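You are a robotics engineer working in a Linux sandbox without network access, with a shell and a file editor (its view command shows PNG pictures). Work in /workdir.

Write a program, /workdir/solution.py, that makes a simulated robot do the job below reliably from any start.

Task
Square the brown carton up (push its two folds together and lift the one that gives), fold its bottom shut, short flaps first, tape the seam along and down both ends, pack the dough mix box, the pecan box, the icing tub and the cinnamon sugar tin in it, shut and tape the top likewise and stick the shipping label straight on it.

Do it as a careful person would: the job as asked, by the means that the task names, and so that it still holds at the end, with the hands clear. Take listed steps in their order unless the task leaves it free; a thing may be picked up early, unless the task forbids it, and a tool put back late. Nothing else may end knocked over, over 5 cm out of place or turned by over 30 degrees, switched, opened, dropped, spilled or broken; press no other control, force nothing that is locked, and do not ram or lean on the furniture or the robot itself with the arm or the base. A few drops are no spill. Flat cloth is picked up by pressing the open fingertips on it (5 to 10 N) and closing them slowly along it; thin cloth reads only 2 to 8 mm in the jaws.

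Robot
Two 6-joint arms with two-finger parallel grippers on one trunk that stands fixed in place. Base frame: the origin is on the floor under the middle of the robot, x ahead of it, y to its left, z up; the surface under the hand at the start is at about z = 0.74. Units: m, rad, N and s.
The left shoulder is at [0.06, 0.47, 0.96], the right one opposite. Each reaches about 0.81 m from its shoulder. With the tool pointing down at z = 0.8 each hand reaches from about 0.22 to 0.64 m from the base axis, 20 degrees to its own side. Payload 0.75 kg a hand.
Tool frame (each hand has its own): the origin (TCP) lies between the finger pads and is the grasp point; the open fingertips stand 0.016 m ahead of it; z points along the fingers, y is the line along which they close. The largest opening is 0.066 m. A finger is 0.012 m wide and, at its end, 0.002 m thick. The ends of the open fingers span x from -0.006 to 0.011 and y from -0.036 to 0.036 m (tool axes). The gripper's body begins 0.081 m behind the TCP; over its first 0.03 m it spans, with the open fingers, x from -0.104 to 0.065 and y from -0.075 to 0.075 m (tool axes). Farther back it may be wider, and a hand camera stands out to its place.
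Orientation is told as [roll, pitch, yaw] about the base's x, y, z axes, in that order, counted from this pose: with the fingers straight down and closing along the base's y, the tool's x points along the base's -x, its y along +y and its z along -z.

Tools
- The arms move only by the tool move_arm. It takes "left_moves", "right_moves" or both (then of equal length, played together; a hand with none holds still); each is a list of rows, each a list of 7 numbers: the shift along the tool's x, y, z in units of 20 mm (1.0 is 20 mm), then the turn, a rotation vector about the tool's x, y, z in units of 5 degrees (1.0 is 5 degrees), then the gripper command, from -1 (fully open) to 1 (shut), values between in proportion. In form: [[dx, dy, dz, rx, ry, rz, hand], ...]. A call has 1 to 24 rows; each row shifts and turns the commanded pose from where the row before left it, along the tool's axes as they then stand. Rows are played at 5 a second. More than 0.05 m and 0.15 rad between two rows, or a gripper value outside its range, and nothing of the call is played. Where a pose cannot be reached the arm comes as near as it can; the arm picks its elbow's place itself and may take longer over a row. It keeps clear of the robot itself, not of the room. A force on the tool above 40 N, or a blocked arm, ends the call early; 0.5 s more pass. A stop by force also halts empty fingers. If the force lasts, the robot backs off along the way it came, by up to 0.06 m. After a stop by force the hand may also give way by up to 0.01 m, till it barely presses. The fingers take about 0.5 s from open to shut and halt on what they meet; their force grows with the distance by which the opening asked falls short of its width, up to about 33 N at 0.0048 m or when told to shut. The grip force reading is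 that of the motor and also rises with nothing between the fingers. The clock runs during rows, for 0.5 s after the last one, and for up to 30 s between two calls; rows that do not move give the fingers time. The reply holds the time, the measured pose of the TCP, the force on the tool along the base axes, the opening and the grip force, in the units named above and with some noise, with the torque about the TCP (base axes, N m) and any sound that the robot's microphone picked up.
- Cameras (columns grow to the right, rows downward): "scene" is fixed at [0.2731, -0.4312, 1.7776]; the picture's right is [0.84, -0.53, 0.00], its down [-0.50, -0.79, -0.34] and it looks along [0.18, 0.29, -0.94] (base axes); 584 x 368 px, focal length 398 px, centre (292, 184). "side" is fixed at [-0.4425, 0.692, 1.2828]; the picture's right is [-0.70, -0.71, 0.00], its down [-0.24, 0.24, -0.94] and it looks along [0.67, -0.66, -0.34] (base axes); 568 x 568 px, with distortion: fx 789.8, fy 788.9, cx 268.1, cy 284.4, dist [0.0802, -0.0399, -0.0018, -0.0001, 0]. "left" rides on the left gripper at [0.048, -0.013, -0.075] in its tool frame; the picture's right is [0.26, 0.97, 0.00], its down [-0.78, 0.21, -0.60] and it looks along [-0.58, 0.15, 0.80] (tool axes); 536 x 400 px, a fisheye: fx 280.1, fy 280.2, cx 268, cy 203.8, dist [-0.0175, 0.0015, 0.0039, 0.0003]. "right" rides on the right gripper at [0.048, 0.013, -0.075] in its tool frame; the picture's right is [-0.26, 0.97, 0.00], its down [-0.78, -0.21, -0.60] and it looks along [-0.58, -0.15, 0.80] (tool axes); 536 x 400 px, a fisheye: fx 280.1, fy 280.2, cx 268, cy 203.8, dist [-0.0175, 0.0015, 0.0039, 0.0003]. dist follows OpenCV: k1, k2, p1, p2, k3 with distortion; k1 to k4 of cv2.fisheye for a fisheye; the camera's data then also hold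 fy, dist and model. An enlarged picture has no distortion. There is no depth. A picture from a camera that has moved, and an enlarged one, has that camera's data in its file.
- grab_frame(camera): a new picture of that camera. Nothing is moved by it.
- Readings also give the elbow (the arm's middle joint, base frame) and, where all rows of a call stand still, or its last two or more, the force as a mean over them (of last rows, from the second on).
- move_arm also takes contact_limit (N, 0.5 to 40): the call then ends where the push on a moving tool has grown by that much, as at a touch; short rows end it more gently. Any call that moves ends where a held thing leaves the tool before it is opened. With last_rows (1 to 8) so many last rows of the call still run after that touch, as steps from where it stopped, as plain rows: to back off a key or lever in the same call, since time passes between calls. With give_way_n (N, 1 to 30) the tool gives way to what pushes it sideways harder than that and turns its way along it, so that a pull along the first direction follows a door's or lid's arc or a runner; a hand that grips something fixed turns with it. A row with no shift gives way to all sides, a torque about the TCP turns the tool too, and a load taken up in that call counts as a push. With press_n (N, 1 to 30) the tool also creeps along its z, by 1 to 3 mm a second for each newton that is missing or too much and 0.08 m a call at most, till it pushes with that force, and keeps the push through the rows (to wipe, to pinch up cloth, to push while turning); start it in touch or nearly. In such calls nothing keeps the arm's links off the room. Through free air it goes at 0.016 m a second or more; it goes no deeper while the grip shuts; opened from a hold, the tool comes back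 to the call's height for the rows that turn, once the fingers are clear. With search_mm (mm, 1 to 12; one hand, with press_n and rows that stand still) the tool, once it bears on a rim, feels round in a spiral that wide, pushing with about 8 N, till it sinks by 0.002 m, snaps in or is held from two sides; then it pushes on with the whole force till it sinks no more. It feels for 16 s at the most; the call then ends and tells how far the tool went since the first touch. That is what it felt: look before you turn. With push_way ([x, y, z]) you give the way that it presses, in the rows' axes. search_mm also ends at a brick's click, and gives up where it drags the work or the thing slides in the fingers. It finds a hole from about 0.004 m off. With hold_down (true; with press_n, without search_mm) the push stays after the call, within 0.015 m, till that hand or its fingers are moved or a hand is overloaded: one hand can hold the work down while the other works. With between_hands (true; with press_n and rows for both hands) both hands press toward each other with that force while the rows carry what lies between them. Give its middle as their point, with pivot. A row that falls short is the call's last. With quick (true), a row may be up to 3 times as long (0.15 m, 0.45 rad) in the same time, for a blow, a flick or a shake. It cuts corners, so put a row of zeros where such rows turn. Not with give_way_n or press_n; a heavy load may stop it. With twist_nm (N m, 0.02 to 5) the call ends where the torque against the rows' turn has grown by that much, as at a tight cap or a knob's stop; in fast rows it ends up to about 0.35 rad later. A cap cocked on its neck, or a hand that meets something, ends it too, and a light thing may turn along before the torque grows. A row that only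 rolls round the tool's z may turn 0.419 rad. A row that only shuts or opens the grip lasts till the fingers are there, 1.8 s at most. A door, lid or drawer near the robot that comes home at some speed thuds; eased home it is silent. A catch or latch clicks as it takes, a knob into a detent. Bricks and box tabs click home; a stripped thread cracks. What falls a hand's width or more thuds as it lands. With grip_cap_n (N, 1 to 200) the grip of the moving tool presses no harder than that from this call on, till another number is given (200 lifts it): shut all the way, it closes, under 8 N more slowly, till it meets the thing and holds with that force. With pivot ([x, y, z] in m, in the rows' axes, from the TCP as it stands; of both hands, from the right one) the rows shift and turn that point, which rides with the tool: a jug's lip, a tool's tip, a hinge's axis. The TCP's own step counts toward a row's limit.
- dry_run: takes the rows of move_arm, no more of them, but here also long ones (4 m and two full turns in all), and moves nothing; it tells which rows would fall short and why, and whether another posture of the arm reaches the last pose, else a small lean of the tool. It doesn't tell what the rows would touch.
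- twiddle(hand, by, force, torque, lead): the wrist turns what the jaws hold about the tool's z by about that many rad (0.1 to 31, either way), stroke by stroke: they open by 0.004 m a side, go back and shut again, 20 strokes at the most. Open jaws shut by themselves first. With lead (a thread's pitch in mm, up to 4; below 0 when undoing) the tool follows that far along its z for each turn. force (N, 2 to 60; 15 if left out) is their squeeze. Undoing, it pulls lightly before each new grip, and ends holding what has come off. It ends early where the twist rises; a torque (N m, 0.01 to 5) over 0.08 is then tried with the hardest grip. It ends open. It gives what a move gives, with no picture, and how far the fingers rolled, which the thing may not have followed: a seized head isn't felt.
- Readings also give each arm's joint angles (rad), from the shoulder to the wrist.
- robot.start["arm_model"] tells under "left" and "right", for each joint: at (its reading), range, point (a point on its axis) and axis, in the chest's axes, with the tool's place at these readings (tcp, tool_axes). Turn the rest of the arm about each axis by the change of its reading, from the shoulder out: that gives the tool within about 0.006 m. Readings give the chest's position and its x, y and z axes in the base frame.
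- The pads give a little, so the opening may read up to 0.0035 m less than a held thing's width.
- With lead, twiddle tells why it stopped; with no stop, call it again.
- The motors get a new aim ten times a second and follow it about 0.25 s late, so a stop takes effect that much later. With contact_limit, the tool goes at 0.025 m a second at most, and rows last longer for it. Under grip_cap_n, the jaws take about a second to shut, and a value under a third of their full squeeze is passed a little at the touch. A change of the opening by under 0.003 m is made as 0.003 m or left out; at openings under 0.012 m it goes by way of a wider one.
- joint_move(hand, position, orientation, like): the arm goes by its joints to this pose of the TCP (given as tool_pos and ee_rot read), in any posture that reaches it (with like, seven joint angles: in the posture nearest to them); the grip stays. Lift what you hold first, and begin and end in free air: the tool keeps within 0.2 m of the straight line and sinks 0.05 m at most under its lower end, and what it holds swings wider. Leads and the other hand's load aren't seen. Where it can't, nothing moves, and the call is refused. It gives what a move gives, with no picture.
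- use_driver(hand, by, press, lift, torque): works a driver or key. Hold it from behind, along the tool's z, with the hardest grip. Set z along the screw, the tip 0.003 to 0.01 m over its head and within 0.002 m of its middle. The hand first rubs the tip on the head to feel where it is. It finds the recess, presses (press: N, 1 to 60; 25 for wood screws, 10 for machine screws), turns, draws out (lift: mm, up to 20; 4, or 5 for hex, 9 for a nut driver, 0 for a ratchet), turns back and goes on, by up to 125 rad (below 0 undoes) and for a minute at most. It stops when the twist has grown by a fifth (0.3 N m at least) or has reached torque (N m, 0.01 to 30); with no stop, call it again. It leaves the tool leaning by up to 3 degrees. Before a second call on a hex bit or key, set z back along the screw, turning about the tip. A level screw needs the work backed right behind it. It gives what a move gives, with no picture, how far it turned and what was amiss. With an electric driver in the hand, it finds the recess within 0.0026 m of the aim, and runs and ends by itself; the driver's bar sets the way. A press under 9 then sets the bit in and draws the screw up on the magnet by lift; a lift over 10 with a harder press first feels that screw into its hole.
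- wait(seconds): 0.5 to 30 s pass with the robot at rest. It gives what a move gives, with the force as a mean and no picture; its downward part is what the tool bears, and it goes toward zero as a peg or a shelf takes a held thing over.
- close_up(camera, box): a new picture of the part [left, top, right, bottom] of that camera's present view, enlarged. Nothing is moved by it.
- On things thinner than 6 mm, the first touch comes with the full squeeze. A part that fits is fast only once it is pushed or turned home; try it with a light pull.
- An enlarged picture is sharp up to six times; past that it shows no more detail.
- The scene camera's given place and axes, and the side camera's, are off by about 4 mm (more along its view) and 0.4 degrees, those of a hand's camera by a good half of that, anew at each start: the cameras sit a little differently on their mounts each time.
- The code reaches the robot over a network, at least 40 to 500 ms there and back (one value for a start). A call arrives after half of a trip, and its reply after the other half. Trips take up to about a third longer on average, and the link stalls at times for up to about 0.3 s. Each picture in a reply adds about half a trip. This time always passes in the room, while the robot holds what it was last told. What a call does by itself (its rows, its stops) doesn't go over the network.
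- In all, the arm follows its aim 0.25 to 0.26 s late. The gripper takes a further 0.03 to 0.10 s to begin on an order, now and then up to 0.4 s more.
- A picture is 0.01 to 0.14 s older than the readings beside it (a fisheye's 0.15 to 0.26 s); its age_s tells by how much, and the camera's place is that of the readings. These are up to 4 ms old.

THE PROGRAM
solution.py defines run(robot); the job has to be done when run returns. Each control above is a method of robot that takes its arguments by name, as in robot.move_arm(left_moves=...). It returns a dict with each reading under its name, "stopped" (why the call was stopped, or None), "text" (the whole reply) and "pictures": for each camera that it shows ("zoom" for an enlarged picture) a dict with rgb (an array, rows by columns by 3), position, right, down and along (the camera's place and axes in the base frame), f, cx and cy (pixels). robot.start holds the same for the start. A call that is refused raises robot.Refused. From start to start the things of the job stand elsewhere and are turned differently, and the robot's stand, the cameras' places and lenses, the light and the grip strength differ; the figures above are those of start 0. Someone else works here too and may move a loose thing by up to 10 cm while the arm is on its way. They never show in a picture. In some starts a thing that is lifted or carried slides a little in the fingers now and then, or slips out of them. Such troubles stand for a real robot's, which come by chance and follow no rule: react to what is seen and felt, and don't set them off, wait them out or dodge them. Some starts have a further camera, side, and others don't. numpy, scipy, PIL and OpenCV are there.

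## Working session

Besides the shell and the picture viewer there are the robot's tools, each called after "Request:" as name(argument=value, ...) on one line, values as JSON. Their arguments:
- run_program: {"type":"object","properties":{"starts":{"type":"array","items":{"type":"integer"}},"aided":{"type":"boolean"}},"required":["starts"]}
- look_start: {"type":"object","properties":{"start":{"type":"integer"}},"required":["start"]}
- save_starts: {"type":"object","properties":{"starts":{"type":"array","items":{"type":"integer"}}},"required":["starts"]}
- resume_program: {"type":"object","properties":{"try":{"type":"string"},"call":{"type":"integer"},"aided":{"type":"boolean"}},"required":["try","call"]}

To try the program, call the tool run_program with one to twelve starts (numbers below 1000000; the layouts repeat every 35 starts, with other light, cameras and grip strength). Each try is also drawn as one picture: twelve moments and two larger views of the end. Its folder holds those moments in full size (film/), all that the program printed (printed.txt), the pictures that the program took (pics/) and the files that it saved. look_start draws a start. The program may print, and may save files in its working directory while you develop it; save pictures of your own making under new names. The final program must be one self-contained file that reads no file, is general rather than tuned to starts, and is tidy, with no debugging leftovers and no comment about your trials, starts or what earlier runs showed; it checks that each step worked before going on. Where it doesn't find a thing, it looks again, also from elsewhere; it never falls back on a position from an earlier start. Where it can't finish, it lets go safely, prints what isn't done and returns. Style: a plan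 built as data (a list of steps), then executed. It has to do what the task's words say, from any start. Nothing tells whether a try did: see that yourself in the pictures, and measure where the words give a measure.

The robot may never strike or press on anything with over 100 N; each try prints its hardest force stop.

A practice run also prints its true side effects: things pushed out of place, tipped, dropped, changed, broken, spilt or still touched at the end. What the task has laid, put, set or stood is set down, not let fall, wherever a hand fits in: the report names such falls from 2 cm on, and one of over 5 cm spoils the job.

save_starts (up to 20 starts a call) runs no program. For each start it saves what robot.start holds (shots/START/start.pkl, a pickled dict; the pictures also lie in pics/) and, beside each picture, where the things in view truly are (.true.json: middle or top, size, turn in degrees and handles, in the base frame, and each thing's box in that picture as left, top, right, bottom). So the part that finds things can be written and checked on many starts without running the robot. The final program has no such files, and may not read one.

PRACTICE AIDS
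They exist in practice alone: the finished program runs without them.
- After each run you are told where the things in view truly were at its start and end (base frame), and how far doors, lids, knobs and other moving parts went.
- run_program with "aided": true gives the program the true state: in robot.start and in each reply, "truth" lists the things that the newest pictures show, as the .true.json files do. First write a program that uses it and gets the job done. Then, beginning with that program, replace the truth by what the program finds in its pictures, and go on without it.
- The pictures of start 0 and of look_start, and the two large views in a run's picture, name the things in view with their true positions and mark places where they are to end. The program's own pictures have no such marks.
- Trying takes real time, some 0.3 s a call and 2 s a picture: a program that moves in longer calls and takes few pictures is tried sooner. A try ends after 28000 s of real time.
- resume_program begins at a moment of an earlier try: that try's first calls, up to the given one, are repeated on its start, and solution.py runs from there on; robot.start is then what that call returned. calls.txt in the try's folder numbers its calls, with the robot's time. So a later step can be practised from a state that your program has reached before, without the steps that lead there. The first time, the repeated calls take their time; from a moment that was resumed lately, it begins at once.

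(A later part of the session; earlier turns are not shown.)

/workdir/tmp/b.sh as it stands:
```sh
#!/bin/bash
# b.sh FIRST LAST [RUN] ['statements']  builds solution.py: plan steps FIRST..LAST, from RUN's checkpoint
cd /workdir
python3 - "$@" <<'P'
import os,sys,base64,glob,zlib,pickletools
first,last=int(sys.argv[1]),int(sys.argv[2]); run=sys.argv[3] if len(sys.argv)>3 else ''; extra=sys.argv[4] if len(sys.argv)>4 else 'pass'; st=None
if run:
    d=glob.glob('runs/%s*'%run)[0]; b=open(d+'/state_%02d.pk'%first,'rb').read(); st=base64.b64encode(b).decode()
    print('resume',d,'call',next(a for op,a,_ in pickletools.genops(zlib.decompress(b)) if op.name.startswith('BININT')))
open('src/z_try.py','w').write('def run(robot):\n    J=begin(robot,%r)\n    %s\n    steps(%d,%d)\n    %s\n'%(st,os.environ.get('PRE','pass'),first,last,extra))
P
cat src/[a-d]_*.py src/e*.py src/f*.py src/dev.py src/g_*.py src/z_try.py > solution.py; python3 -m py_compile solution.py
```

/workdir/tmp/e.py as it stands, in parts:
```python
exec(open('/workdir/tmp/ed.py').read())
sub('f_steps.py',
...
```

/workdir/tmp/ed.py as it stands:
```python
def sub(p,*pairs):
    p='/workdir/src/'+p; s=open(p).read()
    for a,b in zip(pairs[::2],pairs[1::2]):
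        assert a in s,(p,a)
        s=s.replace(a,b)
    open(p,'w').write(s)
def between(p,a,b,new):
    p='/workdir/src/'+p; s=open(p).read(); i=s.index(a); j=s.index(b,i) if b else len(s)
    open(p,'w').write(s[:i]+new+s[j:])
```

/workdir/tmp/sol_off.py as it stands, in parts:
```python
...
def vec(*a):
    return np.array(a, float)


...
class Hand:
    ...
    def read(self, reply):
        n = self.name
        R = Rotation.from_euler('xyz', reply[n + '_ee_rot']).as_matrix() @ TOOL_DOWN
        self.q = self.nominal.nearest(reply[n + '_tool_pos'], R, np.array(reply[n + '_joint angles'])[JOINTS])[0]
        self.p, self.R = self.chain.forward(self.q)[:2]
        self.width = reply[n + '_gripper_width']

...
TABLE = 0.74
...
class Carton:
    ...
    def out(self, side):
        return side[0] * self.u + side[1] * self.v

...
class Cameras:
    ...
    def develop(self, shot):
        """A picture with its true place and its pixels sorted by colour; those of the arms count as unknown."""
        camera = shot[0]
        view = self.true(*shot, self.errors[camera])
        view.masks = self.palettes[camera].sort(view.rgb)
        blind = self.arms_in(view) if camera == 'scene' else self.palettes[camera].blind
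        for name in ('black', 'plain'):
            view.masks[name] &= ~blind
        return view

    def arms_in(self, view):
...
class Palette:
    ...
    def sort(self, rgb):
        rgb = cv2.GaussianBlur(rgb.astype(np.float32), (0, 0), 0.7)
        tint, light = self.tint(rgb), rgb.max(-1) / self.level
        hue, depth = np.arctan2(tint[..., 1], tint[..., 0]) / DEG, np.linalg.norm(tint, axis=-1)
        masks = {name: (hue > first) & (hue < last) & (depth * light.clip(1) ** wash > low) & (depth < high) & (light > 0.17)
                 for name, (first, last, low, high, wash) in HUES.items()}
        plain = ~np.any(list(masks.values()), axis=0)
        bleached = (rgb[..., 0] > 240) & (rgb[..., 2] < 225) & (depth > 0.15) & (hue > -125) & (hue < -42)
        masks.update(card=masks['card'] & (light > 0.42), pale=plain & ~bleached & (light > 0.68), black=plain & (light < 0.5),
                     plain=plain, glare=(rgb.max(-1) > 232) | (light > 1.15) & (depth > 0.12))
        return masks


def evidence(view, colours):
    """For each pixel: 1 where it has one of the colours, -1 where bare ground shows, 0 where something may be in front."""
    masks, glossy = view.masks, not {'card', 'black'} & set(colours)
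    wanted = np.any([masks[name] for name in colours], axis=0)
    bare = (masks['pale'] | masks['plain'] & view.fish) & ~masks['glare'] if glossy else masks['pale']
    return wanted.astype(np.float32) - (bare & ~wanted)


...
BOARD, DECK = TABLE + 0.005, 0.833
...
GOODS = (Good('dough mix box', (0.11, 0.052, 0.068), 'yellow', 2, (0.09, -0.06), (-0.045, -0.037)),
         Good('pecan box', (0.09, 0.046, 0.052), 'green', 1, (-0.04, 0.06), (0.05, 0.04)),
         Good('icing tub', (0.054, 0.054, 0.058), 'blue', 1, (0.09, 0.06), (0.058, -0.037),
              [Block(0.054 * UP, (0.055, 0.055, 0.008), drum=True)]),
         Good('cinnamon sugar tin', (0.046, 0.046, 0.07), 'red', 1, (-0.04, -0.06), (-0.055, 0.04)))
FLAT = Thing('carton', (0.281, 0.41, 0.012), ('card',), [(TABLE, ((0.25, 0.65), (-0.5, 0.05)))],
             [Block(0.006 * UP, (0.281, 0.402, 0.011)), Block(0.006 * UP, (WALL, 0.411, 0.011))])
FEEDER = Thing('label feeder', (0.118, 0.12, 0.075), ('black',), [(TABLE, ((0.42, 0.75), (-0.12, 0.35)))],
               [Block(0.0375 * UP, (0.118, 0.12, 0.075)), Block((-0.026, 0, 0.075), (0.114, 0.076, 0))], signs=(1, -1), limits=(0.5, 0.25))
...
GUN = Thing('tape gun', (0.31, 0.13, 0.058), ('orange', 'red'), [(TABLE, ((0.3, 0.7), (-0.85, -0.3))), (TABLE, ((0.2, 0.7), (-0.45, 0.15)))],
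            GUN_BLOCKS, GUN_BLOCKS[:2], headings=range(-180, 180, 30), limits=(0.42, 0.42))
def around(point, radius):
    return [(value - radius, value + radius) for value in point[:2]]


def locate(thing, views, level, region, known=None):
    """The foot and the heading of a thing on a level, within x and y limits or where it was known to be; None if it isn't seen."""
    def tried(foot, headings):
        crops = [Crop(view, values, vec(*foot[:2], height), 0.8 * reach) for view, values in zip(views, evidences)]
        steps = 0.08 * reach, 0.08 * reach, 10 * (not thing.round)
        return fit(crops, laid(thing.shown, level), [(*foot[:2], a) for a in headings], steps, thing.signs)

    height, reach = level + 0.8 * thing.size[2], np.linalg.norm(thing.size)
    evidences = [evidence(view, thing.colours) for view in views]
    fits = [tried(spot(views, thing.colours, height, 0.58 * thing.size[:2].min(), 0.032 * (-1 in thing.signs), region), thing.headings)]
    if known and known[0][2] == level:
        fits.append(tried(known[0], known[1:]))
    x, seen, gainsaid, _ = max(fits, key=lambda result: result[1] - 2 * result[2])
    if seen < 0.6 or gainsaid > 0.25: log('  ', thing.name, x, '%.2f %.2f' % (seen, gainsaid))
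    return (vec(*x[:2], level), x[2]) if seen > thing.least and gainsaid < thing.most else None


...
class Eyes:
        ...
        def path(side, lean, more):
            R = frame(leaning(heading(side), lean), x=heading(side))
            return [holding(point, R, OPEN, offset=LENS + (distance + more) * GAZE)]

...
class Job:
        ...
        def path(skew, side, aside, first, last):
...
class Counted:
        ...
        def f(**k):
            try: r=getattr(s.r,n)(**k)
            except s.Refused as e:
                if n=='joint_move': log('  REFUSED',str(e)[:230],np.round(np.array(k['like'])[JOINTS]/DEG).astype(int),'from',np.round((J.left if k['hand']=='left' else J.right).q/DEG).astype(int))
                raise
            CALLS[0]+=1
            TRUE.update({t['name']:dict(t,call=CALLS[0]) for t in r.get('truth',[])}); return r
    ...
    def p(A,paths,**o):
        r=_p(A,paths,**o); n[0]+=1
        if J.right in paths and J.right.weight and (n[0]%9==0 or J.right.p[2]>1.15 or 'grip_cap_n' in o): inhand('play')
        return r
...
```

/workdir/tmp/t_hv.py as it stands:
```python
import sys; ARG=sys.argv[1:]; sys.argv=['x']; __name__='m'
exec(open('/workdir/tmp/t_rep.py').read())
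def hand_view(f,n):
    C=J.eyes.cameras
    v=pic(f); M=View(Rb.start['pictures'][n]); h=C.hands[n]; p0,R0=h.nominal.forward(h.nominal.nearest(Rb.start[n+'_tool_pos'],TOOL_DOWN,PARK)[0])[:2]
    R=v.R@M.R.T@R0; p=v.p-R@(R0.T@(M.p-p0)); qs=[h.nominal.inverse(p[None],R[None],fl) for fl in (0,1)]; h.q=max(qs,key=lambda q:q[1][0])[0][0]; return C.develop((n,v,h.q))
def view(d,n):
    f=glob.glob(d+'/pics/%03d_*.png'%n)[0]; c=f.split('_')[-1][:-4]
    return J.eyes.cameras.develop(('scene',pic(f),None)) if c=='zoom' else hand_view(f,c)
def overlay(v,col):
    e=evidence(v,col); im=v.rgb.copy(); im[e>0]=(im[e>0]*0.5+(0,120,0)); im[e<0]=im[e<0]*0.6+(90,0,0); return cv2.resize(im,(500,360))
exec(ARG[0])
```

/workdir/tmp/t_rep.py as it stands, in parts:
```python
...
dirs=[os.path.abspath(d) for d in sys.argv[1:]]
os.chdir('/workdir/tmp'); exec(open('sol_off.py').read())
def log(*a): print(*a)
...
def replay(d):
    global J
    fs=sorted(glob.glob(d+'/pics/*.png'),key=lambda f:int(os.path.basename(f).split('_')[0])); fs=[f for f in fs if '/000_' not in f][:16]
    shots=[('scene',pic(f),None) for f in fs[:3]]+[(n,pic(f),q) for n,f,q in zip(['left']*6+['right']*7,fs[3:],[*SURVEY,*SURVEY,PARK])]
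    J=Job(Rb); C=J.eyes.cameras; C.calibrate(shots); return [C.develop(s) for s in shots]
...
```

View /workdir/tmp/a.png

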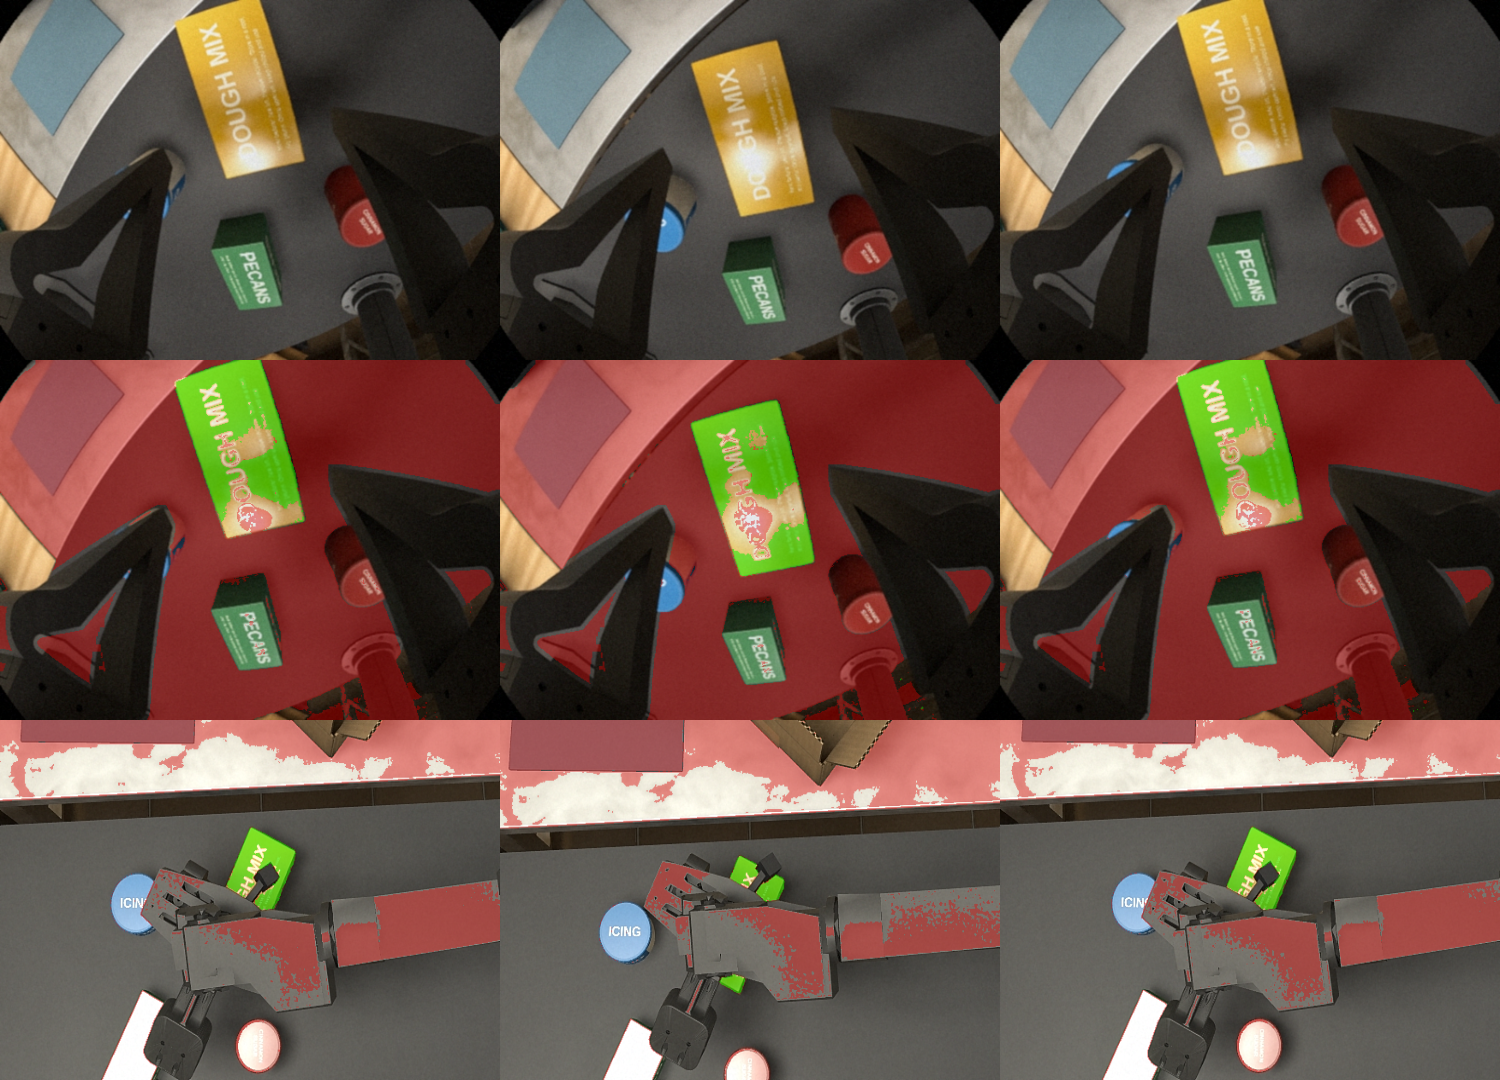

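```bash
cd /workdir; cp tmp/sol_off.py tmp/sol_before.py; python3 - <<'E'
exec(open('/workdir/tmp/ed.py').read())
sub('e2_fit.py',"""        bleached = (rgb[..., 0] > 240) & (rgb[..., 2] < 225) & (depth > 0.15) & (hue > -125) & (hue < -42)
        masks.update(card=masks['card'] & (light > 0.42), pale=plain & ~bleached & (light > 0.68), black=plain & (light < 0.5),
                     plain=plain, glare=(rgb.max(-1) > 232) | (light > 1.15) & (depth > 0.12))
""","""        creamy = (depth > 0.15) & (hue > -125) & (hue < -42) & (light > 0.68)
        bleached = creamy & (rgb[..., 0] > 240) & (rgb[..., 2] < 225)
        masks.update(card=masks['card'] & (light > 0.42), pale=plain & ~bleached & (light > 0.68), black=plain & (light < 0.5),
                     plain=plain, unsure=creamy | (rgb.max(-1) > 232) | (light > 1.15) & (depth > 0.12))
""")
sub('e2_fit.py',"~masks['glare'] if glossy","~masks['unsure'] if glossy")
sub('e1_lens.py',"""            view.masks[name] &= ~blind
""","""            view.masks[name] &= ~blind
        view.masks['unsure'] |= blind
""")
E
grep -n "glare" src/*.py | grep -v z_try | cut -c1-100
tmp/b.sh 0 21 >/dev/null; cp solution.py tmp/sol_off.py; cp tmp/final_v3.py solution.py
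python3 tmp/t_hv.py "$(cat tmp/q2.txt)" | grep -v "dough mix"; 
cat > tmp/q3.txt <<'E'
d='/workdir/runs/137_start'+ARG[1]
def log(*a): pass
vs0=replay(d); out=[]
for th in (GUN,*GOODS):
    r=locate(th,vs0,*th.grounds[0]); out.append((th.name,0,r))
fs=sorted(glob.glob(d+'/pics/*.png'),key=lambda f:int(os.path.basename(f).split('_')[0])); ns={int(os.path.basename(f).split('_')[0]):f.split('_')[-1][:-4] for f in fs}
for n,c in ns.items():
    if c in('left','right') and ns.get(n+1)=='zoom' and n>95:
        vs=[view(d,n),view(d,n+1)]; p=vs[0].p
        if p[0]<0.16 and abs(p[1])<0.2: th=min(GOODS,key=lambda g:np.linalg.norm((g.waiting-p)[:2])); r=locate(th,vs,DECK,around(th.waiting,0.12),(th.waiting,-30))
        elif c=='right' and p[1]<-0.3: th=GUN; r=locate(th,vs,*th.grounds[0])
        elif c=='left' and n<260:
            k=sum(1 for o in out if o[1] and o[0]!='tape gun'); th=GOODS[min(k,3)]; kn=out[1+min(k,3)][2]; r=locate(th,vs,BOARD,around(kn[0],0.12),kn)
        else: continue
        out.append((th.name,n,r))
for o in out: print(ARG[1],o[0][:5],o[1],None if o[2] is None else '%.4f %.4f %.1f'%(*o[2][0][:2],o[2][1]))
E
nproc
sed 's/sol_off.py/sol_before.py/' tmp/t_rep.py > tmp/t_rep_b.py; sed 's/t_rep.py/t_rep_b.py/' tmp/t_hv.py > tmp/t_hv_b.py
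for s in 280 283 287 290 291 292 300 307; do (OMP_NUM_THREADS=1 timeout 100 python3 tmp/t_hv.py "$(cat tmp/q3.txt)" $s > tmp/n_$s.txt 2>&1 &  OMP_NUM_THREADS=1 timeout 100 python3 tmp/t_hv_b.py "$(cat tmp/q3.txt)" $s > tmp/o_$s.txt 2>&1; wait) & done; wait
python3 - <<'E'
import glob
for s in (280,283,287,290,291,292,300,307):
    a=open('/workdir/tmp/o_%d.txt'%s).read().split('\n'); b=open('/workdir/tmp/n_%d.txt'%s).read().split('\n'); m=0
    for x,y in zip(a,b):
        if x!=y:
            X,Y=x.split(),y.split()
            if len(X)!=6 or len(Y)!=6 or abs(float(X[3])-float(Y[3]))+abs(float(X[4])-float(Y[4]))>0.002 or abs(float(X[5])-float(Y[5]))>2: print(x,'|',y)
    print(s,len(a),len(b))
E
```

```text
calib 1865 0.9238605898123324 0.1598577252723755
646 (array([ 0.0907, -0.06  ,  0.833 ]), np.float64(-28.7)) [ 0.085 -0.075  1.053]
650 (array([ 0.0893, -0.059 ,  0.833 ]), np.float64(-28.7)) [ 0.114 -0.088  1.052]
654 (array([ 0.1065, -0.0685,  0.833 ]), np.float64(-28.499999999999996)) [ 0.085 -0.074  1.053]
658 (array([ 0.0894, -0.0588,  0.833 ]), np.float64(-28.499999999999996)) [ 0.114 -0.089  1.053]
662 (array([ 0.0891, -0.0588,  0.833 ]), np.float64(-28.499999999999996)) [ 0.085 -0.074  1.053]
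683 (array([ 0.0887, -0.0588,  0.833 ]), np.float64(-28.499999999999996)) [ 0.211 -0.46   1.102]
690 (array([ 0.0891, -0.0588,  0.833 ]), np.float64(-28.499999999999996)) [ 0.103 -0.083  1.053]
694 (array([ 0.0894, -0.0588,  0.833 ]), np.float64(-28.499999999999996)) [ 0.118 -0.089  1.052]
698 (array([ 0.1102, -0.0706,  0.833 ]), np.float64(-28.799999999999997)) [ 0.086 -0.073  1.053]
702 (array([ 0.0891, -0.0588,  0.833 ]), np.float64(-28.499999999999996)) [ 0.115 -0.089  1.052]
706 (array([ 0.0891, -0.0588,  0.833 ]), np.float64(-28.499999999999996)) [ 0.085 -0.074  1.053]
2
280 cinna 190 0.3626 0.1965 0.0 | 280 cinna 190 0.3642 0.1981 0.0
280 tape  884 0.4765 -0.6632 10.0 | 280 tape  884 0.4814 -0.6624 10.0
280 18 18
283 18 18
287 icing 812 0.0894 0.0637 0.0 | 287 icing 812 0.0900 0.0628 -30.0
287 18 18
290 tape  0 0.4281 -0.6745 25.0 | 
290 21 1
291 10 10
 | 292 tape  0 0.4612 -0.6111 20.7
292 1 18
300 18 18
307 1 1
bash: 23700 Killed                     OMP_NUM_THREADS=1 timeout 100 python3 tmp/t_hv_b.py "$(cat tmp/q3.txt)" $s > tmp/o_$s.txt 2>&1
bash: 23689 Killed                     OMP_NUM_THREADS=1 timeout 100 python3 tmp/t_hv_b.py "$(cat tmp/q3.txt)" $s > tmp/o_$s.txt 2>&1
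```

```bash
cd /workdir; python3 - <<'E'
exec(open('/workdir/tmp/ed.py').read())
sub('e2_fit.py',"""    bare = (masks['pale'] | masks['plain'] & view.fish) & ~masks['unsure'] if glossy else masks['pale']
""","""    within = cv2.morphologyEx((wanted | masks['unsure']).astype(np.uint8), cv2.MORPH_CLOSE, np.ones((17, 17))) > 0
    bare = (masks['pale'] | masks['plain'] & view.fish) & ~within if glossy else masks['pale']
""")
E
tmp/b.sh 0 21 >/dev/null; cp solution.py tmp/sol_off.py; cp tmp/final_v3.py solution.py
export OMP_NUM_THREADS=1
(python3 tmp/t_hv.py "$(cat tmp/q2.txt)" | grep -v "dough mix"; for s in 280 291; do timeout 100 python3 tmp/t_hv.py "$(cat tmp/q3.txt)" $s > tmp/n_$s.txt 2>&1; done) &
for s in 283 287 300; do timeout 100 python3 tmp/t_hv.py "$(cat tmp/q3.txt)" $s > tmp/n_$s.txt 2>&1; done; wait
python3 - <<'E'
import glob
for s in (280,283,287,291,300):
    a=open('/workdir/tmp/o_%d.txt'%s).read().split('\n'); b=open('/workdir/tmp/n_%d.txt'%s).read().split('\n'); m=0
    for x,y in zip(a,b):
        if x!=y:
            X,Y=x.split(),y.split()
            if len(X)!=6 or len(Y)!=6 or abs(float(X[3])-float(Y[3]))+abs(float(X[4])-float(Y[4]))>0.002 or abs(float(X[5])-float(Y[5]))>2: print(x,'|',y)
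    print(s,len(a),len(b))
E
grep tape tmp/o_280.txt
```

```text
calib 1865 0.9238605898123324 0.1598577253890448
646 (array([ 0.0907, -0.06  ,  0.833 ]), np.float64(-28.7)) [ 0.085 -0.075  1.053]
650 (array([ 0.0893, -0.059 ,  0.833 ]), np.float64(-28.7)) [ 0.114 -0.088  1.052]
654 (array([ 0.0897, -0.059 ,  0.833 ]), np.float64(-28.7)) [ 0.085 -0.074  1.053]
658 (array([ 0.0897, -0.059 ,  0.833 ]), np.float64(-28.7)) [ 0.114 -0.089  1.053]
662 (array([ 0.09 , -0.059,  0.833]), np.float64(-28.4)) [ 0.085 -0.074  1.053]
683 (array([ 0.0888, -0.059 ,  0.833 ]), np.float64(-28.2)) [ 0.211 -0.46   1.102]
690 (array([ 0.0888, -0.0587,  0.833 ]), np.float64(-28.5)) [ 0.103 -0.083  1.053]
694 (array([ 0.0891, -0.0587,  0.833 ]), np.float64(-28.5)) [ 0.118 -0.089  1.052]
698 (array([ 0.1099, -0.0705,  0.833 ]), np.float64(-28.799999999999997)) [ 0.086 -0.073  1.053]
702 (array([ 0.089 , -0.0589,  0.833 ]), np.float64(-28.4)) [ 0.115 -0.089  1.052]
706 (array([ 0.0894, -0.0589,  0.833 ]), np.float64(-28.7)) [ 0.085 -0.074  1.053]
280 tape  0 0.4760 -0.6622 10.0 | 280 tape  0 0.4776 -0.6613 8.8
280 cinna 190 0.3626 0.1965 0.0 | 280 cinna 190 0.3638 0.1979 0.0
280 tape  446 0.4781 -0.6602 10.2 | 280 tape  446 0.4756 -0.6589 10.7
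280 tape  884 0.4765 -0.6632 10.0 | 280 tape  884 0.4814 -0.6621 10.1
280 18 18
283 icing 163 0.3473 0.2515 0.0 | 283 icing 163 0.3451 0.2501 0.0
283 18 18
287 icing 812 0.0894 0.0637 0.0 | 287 icing 812 0.0900 0.0628 -30.0
287 tape  1030 0.5125 -0.5922 8.1 | 287 tape  1030 0.5133 -0.5939 6.9
287 18 18
291 icing 162 0.3330 0.1686 0.0 | 291 icing 162 0.3311 0.1679 0.0
291 10 10
300 tape  0 0.4203 -0.5661 -3.7 | 300 tape  0 0.4211 -0.5642 -4.2
300 18 18
280 tape  0 0.4760 -0.6622 10.0
280 tape  446 0.4781 -0.6602 10.2
280 tape  540 0.4806 -0.6597 11.3
280 tape  884 0.4765 -0.6632 10.0
280 tape  974 0.4848 -0.6619 11.4
```

```bash
cd /workdir; grep -h -E "icing|cinna" tmp/o_283.txt tmp/o_291.txt tmp/o_280.txt | head -20; cat > tmp/q4.txt <<'E'
d='/workdir/runs/137_start281'
replay(d)
g=GOODS[0]; known=(vec(0.089,-0.0587,DECK),-28.5)
f0=fit
def fit(*a,**k):
    r=f0(*a,**k); print('   ',r); return r
for a in (654,698):
    vs=[view(d,a),view(d,a+1)]
    r=locate(g,vs,DECK,around(known[0],0.12),known); print(a,r)
E
python3 tmp/t_hv.py "$(cat tmp/q4.txt)"
```

```text
283 icing 0 0.3467 0.2524 0.0
283 cinna 0 0.4357 0.1112 0.0
283 icing 163 0.3473 0.2515 0.0
283 cinna 190 0.4368 0.1114 0.0
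283 icing 728 0.0928 0.0598 -30.0
283 cinna 757 -0.0424 -0.0574 -30.0
291 icing 0 0.3301 0.1679 0.0
291 cinna 0 0.4342 0.0369 0.0
291 icing 162 0.3330 0.1686 0.0
291 cinna 189 0.4354 0.0363 0.0
280 icing 0 0.3937 0.0346 0.0
280 cinna 0 0.3614 0.1974 0.0
280 icing 164 0.3940 0.0344 0.0
280 cinna 190 0.3626 0.1965 0.0
280 icing 753 0.0919 0.0576 -30.0
280 cinna 787 -0.0371 -0.0627 -30.0
calib 1865 0.9238605898123324 0.1598577252723755
    (array([  0.1108,  -0.0708, -28.8   ]), np.float64(0.5912240184757506), np.float64(0.02384848972391206), np.float64(0.05695497102095404))
    (array([  0.0893,  -0.059 , -28.8   ]), np.float64(0.6217821782178218), np.float64(0.005444884337748993), np.float64(0.000114429568600527))
654 (array([ 0.0893, -0.059 ,  0.833 ]), np.float64(-28.8))
    (array([  0.1125,  -0.0719, -28.8   ]), np.float64(0.5746045791394757), np.float64(0.024190928105234554), np.float64(0.0702106318956871))
    (array([  0.0893,  -0.059 , -28.5   ]), np.float64(0.6188015393073117), np.float64(0.05354244979393857), np.float64(0.00011427265455377089))
   dough mix box [  0.1125  -0.0719 -28.8   ] 0.57 0.02
698 (array([ 0.1125, -0.0719,  0.833 ]), np.float64(-28.799999999999997))
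```

```bash
cd /workdir; python3 - <<'E'
exec(open('/workdir/tmp/ed.py').read())
sub('e3_eyes.py',"key=lambda result: result[1] - 2 * result[2])","key=lambda result: result[1] - 2 * result[2] - result[3])")
E
tmp/b.sh 0 21 >/dev/null; cp solution.py tmp/sol_off.py; cp tmp/final_v3.py solution.py
export OMP_NUM_THREADS=1
(S='range(0,35,4)' REP=1 SOL=sol_off.py timeout 80 python3 tmp/off.py "$(cat tmp/sweep.txt)" 2>&1 | tail -12 | cut -c1-200) &
cat > tmp/q5.txt <<'E'
d='/workdir/runs/137_start303'
def log(*a): pass
vs=replay(d)
for th in (FLAT,GUN,FEEDER,*GOODS): print(th.name,locate(th,vs,*th.grounds[0]))
home=locate(GUN,vs,*GUN.grounds[0])
fs=sorted(glob.glob(d+'/pics/*.png'),key=lambda f:int(os.path.basename(f).split('_')[0])); ns={int(os.path.basename(f).split('_')[0]):f.split('_')[-1][:-4] for f in fs}
for n,c in ns.items():
    if c=='right' and ns.get(n+1)=='zoom' and 470<n<530:
        v=[view(d,n),view(d,n+1)]; print(n,[None if r is None else np.r_[r[0][:2],r[1]].round(3) for r in [locate(GUN,v,l,reg,home) for l,reg in [(TABLE,around(home[0],0.12)),*GUN.grounds]]])
E
python3 tmp/t_hv.py "$(cat tmp/q5.txt)"; wait; tmp/final.sh; diff tmp/final_v3.py solution.py
```

```text
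carton (array([ 0.4122, -0.2303,  0.74  ]), np.float64(-24.3))
tape gun (array([ 0.4194, -0.5799,  0.74  ]), np.float64(5.6))
label feeder (array([0.5748, 0.1192, 0.74  ]), np.float64(-15.0))
dough mix box (array([0.322 , 0.1479, 0.745 ]), np.float64(-65.3))
pecan box (array([0.3726, 0.2697, 0.745 ]), np.float64(-66.2))
icing tub (array([0.4146, 0.1586, 0.745 ]), np.float64(0.0))
cinnamon sugar tin (array([0.2783, 0.2552, 0.745 ]), np.float64(0.0))
0 B(15,-7,-4) T(-12,8,4) |195 stage:4 <lambda>:25 smooth_label:2127 4s
4 B(28,0,6) T(-10,3,-1) |192 stage:4 <lambda>:25 smooth_label:2127 4s
8 B(3,15,-1) T(7,9,-1) |192 stage:4 <lambda>:25 smooth_label:2127 4s
12 B(0,13,-2) T(-8,-4,-3) |191 stage:4 <lambda>:25 smooth_label:2127 4s
16 B(13,-2,-3) T(-4,3,-5) |190 stage:4 <lambda>:25 smooth_label:2127 4s
20 B(1,-1,-3) T(1,-2,-4) |191 stage:4 <lambda>:25 smooth_label:2127 4s
24 B(3,-3,2) T(0,2,1) |193 stage:4 <lambda>:25 smooth_label:2127 4s
28 B(24,12,4) T(-11,-11,-2) |192 stage:4 <lambda>:25 smooth_label:2127 4s
32 B(-4,2,-0) T(-4,4,5) |195 stage:4 <lambda>:25 smooth_label:2127 4s
undefined set()
unused [] ['RADIUS', '_']
unread attrs []
imports unused []
2134 lines; longest 146
536c536
<         strides = (1 + detour) * vec(0.6, 0.6, 0.6, 0.3, 0.3, 0.2)
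---
>         strides = (1 + detour + 2 * (hand.weight > 2)) * vec(0.6, 0.6, 0.6, 0.3, 0.3, 0.2)
730a731
>         view.masks['unsure'] |= blind
818,819c819,822
<         masks.update(card=masks['card'] & (light > 0.42), pale=plain & (light > 0.68), black=plain & (light < 0.5),
<                      plain=plain, glare=(rgb.max(-1) > 232) | (light > 1.15) & (depth > 0.12))
---
>         creamy = (depth > 0.15) & (hue > -125) & (hue < -42) & (light > 0.68)
>         bleached = creamy & (rgb[..., 0] > 240) & (rgb[..., 2] < 225)
>         masks.update(card=masks['card'] & (light > 0.42), pale=plain & ~bleached & (light > 0.68), black=plain & (light < 0.5),
>                      plain=plain, unsure=creamy | (rgb.max(-1) > 232) | (light > 1.15) & (depth > 0.12))
827c830,831
<     bare = (masks['pale'] | masks['plain'] & view.fish) & ~masks['glare'] if glossy else masks['pale']
---
>     within = cv2.morphologyEx((wanted | masks['unsure']).astype(np.uint8), cv2.MORPH_CLOSE, np.ones((17, 17))) > 0
>     bare = (masks['pale'] | masks['plain'] & view.fish) & ~within if glossy else masks['pale']
967c971
<     x, seen, gainsaid, _ = max(fits, key=lambda result: result[1] - 2 * result[2])
---
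>     x, seen, gainsaid, _ = max(fits, key=lambda result: result[1] - 2 * result[2] - result[3])
1074c1078
<                 if found:
---
>                 if found and not self.under_carton(found[0]):
1077a1082,1085
>     def under_carton(self, foot):
>         walls = self.room.get('carton')
>         return bool(walls) and np.linalg.norm((np.mean([wall.centre for wall in walls], axis=0) - foot)[:2]) < 0.15
> 
1808c1816
<             def path(skew, roll, slant):
---
>             def path(skew, roll, slant, raised):
1812c1820
<                         down.but(0.16 * UP, grip=SHUT), down.but(0.3 * UP, R=R @ turn(vec(0, 1, 0), 35), grip=SHUT)]
---
>                         down.but(0.16 * UP, grip=SHUT), down.but((0.2 + 0.1 * raised) * UP, R=R @ turn(vec(0, 1, 0), 35 * raised), grip=SHUT)]
1814c1822,1824
<             return self.arms.choose(hand, path, choices((0, -7, 7, -14, 14), (0, -6, 6), (15, 5)), touch=('table', GUN.name), gap=0.01)
---
>             options = [(cost + 3 * (1 - raised), *angles, raised) for cost, *angles in choices((0, -7, 7, -14, 14), (0, -6, 6), (15, 5))
>                        for raised in (1, 0)]
>             return self.arms.choose(hand, path, options, touch=('table', GUN.name), gap=0.01)
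```

```bash
cd /workdir; cp solution.py tmp/final_v4.py; sed -i 's/470<n<530/n>420/; s/for n,c in ns.items():/for n,c in list(ns.items())[:88]:/' tmp/q5.txt; timeout 60 python3 tmp/t_hv.py "$(cat tmp/q5.txt)" | tail -n +8 | cut -c1-200; cmp solution.py tmp/final_v4.py
```

```text
442 [array([ 0.418, -0.58 ,  6.   ]), array([ 0.415, -0.58 ,  6.5  ]), array([ 0.415, -0.58 ,  6.5  ])]
548 [None, None, None]
551 [None, None, None]
554 [None, None, None]
558 [array([ 0.424, -0.777, 81.9  ]), array([ 0.425, -0.776, 81.2  ]), array([  0.468,  -0.17 , -46.2  ])]
575 [None, None, array([   0.427,   -0.143, -227.2  ])]
579 [array([ 0.423, -0.779, 81.9  ]), array([ 0.426, -0.775, 81.2  ]), array([  0.477,  -0.179, -47.8  ])]
595 [None, None, array([   0.427,   -0.143, -227.2  ])]
599 [array([ 0.424, -0.779, 82.5  ]), array([ 0.424, -0.777, 82.5  ]), array([   0.427,   -0.143, -227.2  ])]
616 [None, None, array([  0.477,  -0.179, -47.8  ])]
620 [array([ 0.426, -0.775, 81.5  ]), array([ 0.424, -0.776, 81.2  ]), array([   0.427,   -0.143, -227.2  ])]
```

Request:
run_program(starts=[326,327,328,329,330,331,332,333,334,335,336,337], aided=false)

```text
start 326: the program ran to its end; ended at 482 s after 331 calls; force stops 0; side effects: kit board was pushed out of place; kit mix is still touched; kit pecans is still touched; kit icing is still touched; kit sugar is still touched; picture: runs/138_start326/film.png
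truly, at the start (base frame, m): brown carton middle [0.41, -0.135, 0.742], turned -90.0 degrees; dough mix box middle [0.417, 0.149, 0.779], turned -82.0 degrees; brown carton inside top [0.36, -0.135, 0.828], turned -90.0 degrees; pecan box middle [0.333, 0.046, 0.771], turned -82.0 degrees; icing tub middle [0.326, 0.166, 0.774], turned -85.0 degrees; cinnamon sugar tin middle [0.427, 0.034, 0.78], turned -85.0 degrees; shipping label middle [0.514, 0.11, 0.815], turned -90.0 degrees; brown carton left bottom flap middle [0.315, -0.1, 0.749], turned to 0.0 degrees (shut 90.0, open 0.0); brown carton front bottom flap middle [0.311, -0.135, 0.742], turned to 0.0 degrees (shut 90.0, open 0.0); packing board middle [0.375, 0.102, 0.742], turned -85.0 degrees; brown carton left wall middle [0.41, -0.1, 0.749], turned to 2.0 degrees (shut 90.0, open 0.0); brown carton back bottom flap middle [0.311, -0.305, 0.752], turned to 0.0 degrees (shut 90.0, open 0.0); brown carton back wall middle [0.41, -0.305, 0.752], turned to 178.0 degrees (shut 90.0, open 0.0); brown carton left top flap middle [0.505, -0.1, 0.749], turned to 0.0 degrees (shut 90.0, open 0.0); label feeder middle [0.54, 0.11, 0.777], turned -90.0 degrees; brown carton right bottom flap middle [0.315, -0.34, 0.745], turned to -0.0 degrees (shut 90.0, open 0.0)
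truly, at the end (base frame, m): brown carton middle [0.438, -0.068, 0.742], turned -93.0 degrees; dough mix box middle [0.082, -0.061, 0.867], turned -30.0 degrees; brown carton inside top [0.388, -0.065, 0.829], turned -93.0 degrees; pecan box middle [-0.05, 0.059, 0.859], turned 150.0 degrees; icing tub middle [0.088, 0.063, 0.862], turned -85.0 degrees; cinnamon sugar tin middle [-0.049, -0.06, 0.868], turned -175.0 degrees; shipping label middle [0.515, 0.113, 0.815], turned -91.0 degrees; red tape gun middle [0.43, -0.56, 0.769], turned 10.0 degrees; brown carton right bottom flap middle [0.334, -0.268, 0.745], turned to -0.1 degrees (shut 90.0, open 0.0); brown carton back bottom flap middle [0.331, -0.233, 0.751], turned to 0.4 degrees (shut 90.0, open 0.0); brown carton right wall middle [0.428, -0.273, 0.745], turned to 2.0 degrees (shut 90.0, open 0.0); brown carton back wall middle [0.43, -0.237, 0.752], turned to 178.0 degrees (shut 90.0, open 0.0); brown carton right top flap middle [0.523, -0.277, 0.745], turned to -0.0 degrees (shut 90.0, open 0.0); packing board middle [0.383, 0.162, 0.742], turned -91.0 degrees
truly, parts that move: brown carton left bottom flap turns from 90 (shut) to 0 (open) degrees: 0 at the start, -0.1 to 0.3 on the way, 0.3 at the end; brown carton front bottom flap turns from 90 (shut) to 0 (open) degrees: 0 at the start, 0 to 0.1 on the way, 0 at the end; brown carton left wall turns from 90 (shut) to 0 (open) degrees: 2 at the start, 2 to 2 on the way, 2 at the end; brown carton back bottom flap turns from 90 (shut) to 0 (open) degrees: 0 at the start, 0 to 0.4 on the way, 0.4 at the end; brown carton back wall turns from 90 (shut) to 0 (open) degrees: 178 at the start, 178 to 178 on the way, 178 at the end; brown carton left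 top flap turns from 90 (shut) to 0 (open) degrees: 0 at the start, 0 to 0.4 on the way, 0.4 at the end; brown carton right bottom flap turns from 90 (shut) to 0 (open) degrees: -0 at the start, -0.1 to -0 on the way, -0.1 at the end; brown carton front top flap turns from 90 (shut) to 0 (open) degrees: 0 at the start, 0 to 0.2 on the way, -0 at the end
Setback: a move was stopped: stopped in row 5 (right hand): the arm was blocked (hand on something outside); the commanded pose is now the measured one.
Setback: there is no room for the hands at the folds.
Setback: there is no room for the hands at the folds.
Setback: there is no room for the hands at the folds.
Setback: there is no room for the hands at the folds.
Setback: there is no room for the hands at the folds.
Setback: there is no room for the hands at the folds.
Could not square the carton: there is no room for the hands at the folds.
Not done: square the carton; stand it bottom up; fold the bottom; tape the bottom; turn the carton to face the robot; lay it on its side; stand it top up; open the top wide; pack the dough mix box; pack the pecan box; pack the icing tub; pack the cinnamon sugar tin; fold the top; tape the top; stick the label on; press the label down.

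start 327: the program ran to its end; ended at 1785 s after 1058 calls; force stops 0; side effects: none; picture: runs/138_start327/film.png
truly, at the start (base frame, m): brown carton middle [0.453, -0.168, 0.742], turned -105.0 degrees; dough mix box middle [0.394, 0.144, 0.779], turned -91.0 degrees; brown carton inside top [0.405, -0.155, 0.828], turned -105.0 degrees; pecan box middle [0.296, 0.055, 0.771], turned -91.0 degrees; icing tub middle [0.306, 0.175, 0.774], turned -94.0 degrees; cinnamon sugar tin middle [0.386, 0.029, 0.78], turned -94.0 degrees; shipping label middle [0.51, 0.106, 0.815], turned -75.0 degrees; packing board middle [0.345, 0.104, 0.742], turned -94.0 degrees; brown carton left bottom flap middle [0.37, -0.11, 0.749], turned to 0.0 degrees (shut 90.0, open 0.0); brown carton front bottom flap middle [0.358, -0.143, 0.742], turned to 0.0 degrees (shut 90.0, open 0.0); label feeder middle [0.535, 0.113, 0.777], turned -75.0 degrees; brown carton left wall middle [0.462, -0.134, 0.749], turned to 2.0 degrees (shut 90.0, open 0.0); brown carton back bottom flap middle [0.315, -0.307, 0.752], turned to 0.0 degrees (shut 90.0, open 0.0); brown carton back wall middle [0.41, -0.332, 0.752], turned to 178.0 degrees (shut 90.0, open 0.0); brown carton right bottom flap middle [0.309, -0.342, 0.745], turned to -0.0 degrees (shut 90.0, open 0.0); brown carton left top flap middle [0.554, -0.158, 0.749], turned to 0.0 degrees (shut 90.0, open 0.0)
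truly, at the end (base frame, m): brown carton middle [0.456, -0.121, 0.797], turned -42.0 degrees; dough mix box middle [0.398, -0.252, 0.781], turned -41.0 degrees; brown carton inside top [0.397, -0.185, 0.748], turned -42.0 degrees; pecan box middle [0.383, -0.125, 0.773], turned 138.0 degrees; icing tub middle [0.328, -0.173, 0.776], turned -134.0 degrees; cinnamon sugar tin middle [0.46, -0.198, 0.782], turned -9.0 degrees; shipping label middle [0.375, -0.212, 0.855], turned -133.0 degrees; brown carton back top flap middle [0.365, -0.215, 0.853], turned to 90.0 degrees (shut 90.0, open 0.0); brown carton back wall middle [0.336, -0.247, 0.797], turned to 88.8 degrees (shut 90.0, open 0.0); brown carton right top flap middle [0.454, -0.237, 0.849], turned to 89.9 degrees (shut 90.0, open 0.0); red tape gun middle [0.464, -0.607, 0.769], turned 24.0 degrees; brown carton right wall middle [0.486, -0.267, 0.797], turned to 91.2 degrees (shut 90.0, open 0.0); brown carton left top flap middle [0.337, -0.132, 0.849], turned to 89.9 degrees (shut 90.0, open 0.0); brown carton front top flap middle [0.427, -0.153, 0.853], turned to 90.2 degrees (shut 90.0, open 0.0); brown carton back bottom flap middle [0.365, -0.215, 0.742], turned to 90.0 degrees (shut 90.0, open 0.0); brown carton right bottom flap middle [0.454, -0.237, 0.745], turned to 89.7 degrees (shut 90.0, open 0.0)
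truly, parts that move: brown carton left bottom flap turns from 90 (shut) to 0 (open) degrees: 0 at the start, 0 to 104.4 on the way, 89.7 at the end; brown carton front bottom flap turns from 90 (shut) to 0 (open) degrees: 0 at the start, -1.4 to 90.3 on the way, 90 at the end; brown carton left wall turns from 90 (shut) to 0 (open) degrees: 2 at the start, 2 to 135 on the way, 91.2 at the end; brown carton back bottom flap turns from 90 (shut) to 0 (open) degrees: 0 at the start, -14.6 to 90.3 on the way, 90 at the end; brown carton back wall turns from 90 (shut) to 0 (open) degrees: 178 at the start, 45 to 178 on the way, 88.8 at the end; brown carton right bottom flap turns from 90 (shut) to 0 (open) degrees: -0 at the start, -0 to 93.8 on the way, 89.7 at the end; brown carton left top flap turns from 90 (shut) to 0 (open) degrees: 0 at the start, 0 to 101 on the way, 89.9 at the end; brown carton front top flap turns from 90 (shut) to 0 (open) degrees: 0 at the start, -47.9 to 90.3 on the way, 90.2 at the end
The carton is packed, taped and labelled.

start 328: the program ran to its end; ended at 1684 s after 1016 calls; force stops 0; side effects: none; picture: runs/138_start328/film.png
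truly, at the start (base frame, m): brown carton middle [0.442, -0.15, 0.742], turned -77.0 degrees; dough mix box middle [0.39, 0.265, 0.779], turned 5.0 degrees; brown carton inside top [0.394, -0.161, 0.828], turned -77.0 degrees; pecan box middle [0.489, 0.177, 0.771], turned 5.0 degrees; icing tub middle [0.369, 0.174, 0.774], turned 2.0 degrees; cinnamon sugar tin middle [0.505, 0.27, 0.78], turned 2.0 degrees; shipping label middle [0.599, 0.118, 0.815], turned -87.0 degrees; brown carton left bottom flap middle [0.342, -0.138, 0.749], turned to 0.0 degrees (shut 90.0, open 0.0); brown carton front bottom flap middle [0.346, -0.173, 0.742], turned to 0.0 degrees (shut 90.0, open 0.0); brown carton left wall middle [0.434, -0.116, 0.749], turned to 2.0 degrees (shut 90.0, open 0.0); packing board middle [0.435, 0.221, 0.742], turned 2.0 degrees; brown carton back bottom flap middle [0.385, -0.338, 0.752], turned to 0.0 degrees (shut 90.0, open 0.0); brown carton left top flap middle [0.526, -0.094, 0.749], turned to 0.0 degrees (shut 90.0, open 0.0); brown carton back wall middle [0.481, -0.315, 0.752], turned to 178.0 degrees (shut 90.0, open 0.0); brown carton front top flap middle [0.538, -0.127, 0.742], turned to 0.0 degrees (shut 90.0, open 0.0); brown carton right bottom flap middle [0.397, -0.371, 0.745], turned to -0.0 degrees (shut 90.0, open 0.0)
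truly, at the end (base frame, m): brown carton middle [0.455, -0.125, 0.797], turned -44.0 degrees; dough mix box middle [0.395, -0.248, 0.781], turned -45.0 degrees; brown carton inside top [0.394, -0.187, 0.748], turned -44.0 degrees; pecan box middle [0.385, -0.121, 0.773], turned -46.0 degrees; icing tub middle [0.328, -0.17, 0.776], turned -41.0 degrees; cinnamon sugar tin middle [0.459, -0.198, 0.782], turned 15.0 degrees; shipping label middle [0.367, -0.212, 0.855], turned -133.0 degrees; brown carton back top flap middle [0.361, -0.215, 0.853], turned to 90.1 degrees (shut 90.0, open 0.0); brown carton back wall middle [0.33, -0.246, 0.797], turned to 88.7 degrees (shut 90.0, open 0.0); brown carton right top flap middle [0.449, -0.239, 0.849], turned to 89.9 degrees (shut 90.0, open 0.0); brown carton right wall middle [0.479, -0.271, 0.797], turned to 91.3 degrees (shut 90.0, open 0.0); red tape gun middle [0.514, -0.517, 0.769], turned 28.0 degrees; brown carton left top flap middle [0.336, -0.131, 0.849], turned to 89.9 degrees (shut 90.0, open 0.0); brown carton front top flap middle [0.425, -0.155, 0.853], turned to 90.2 degrees (shut 90.0, open 0.0); brown carton back bottom flap middle [0.361, -0.215, 0.742], turned to 90.0 degrees (shut 90.0, open 0.0); brown carton right bottom flap middle [0.449, -0.239, 0.745], turned to 89.7 degrees (shut 90.0, open 0.0)
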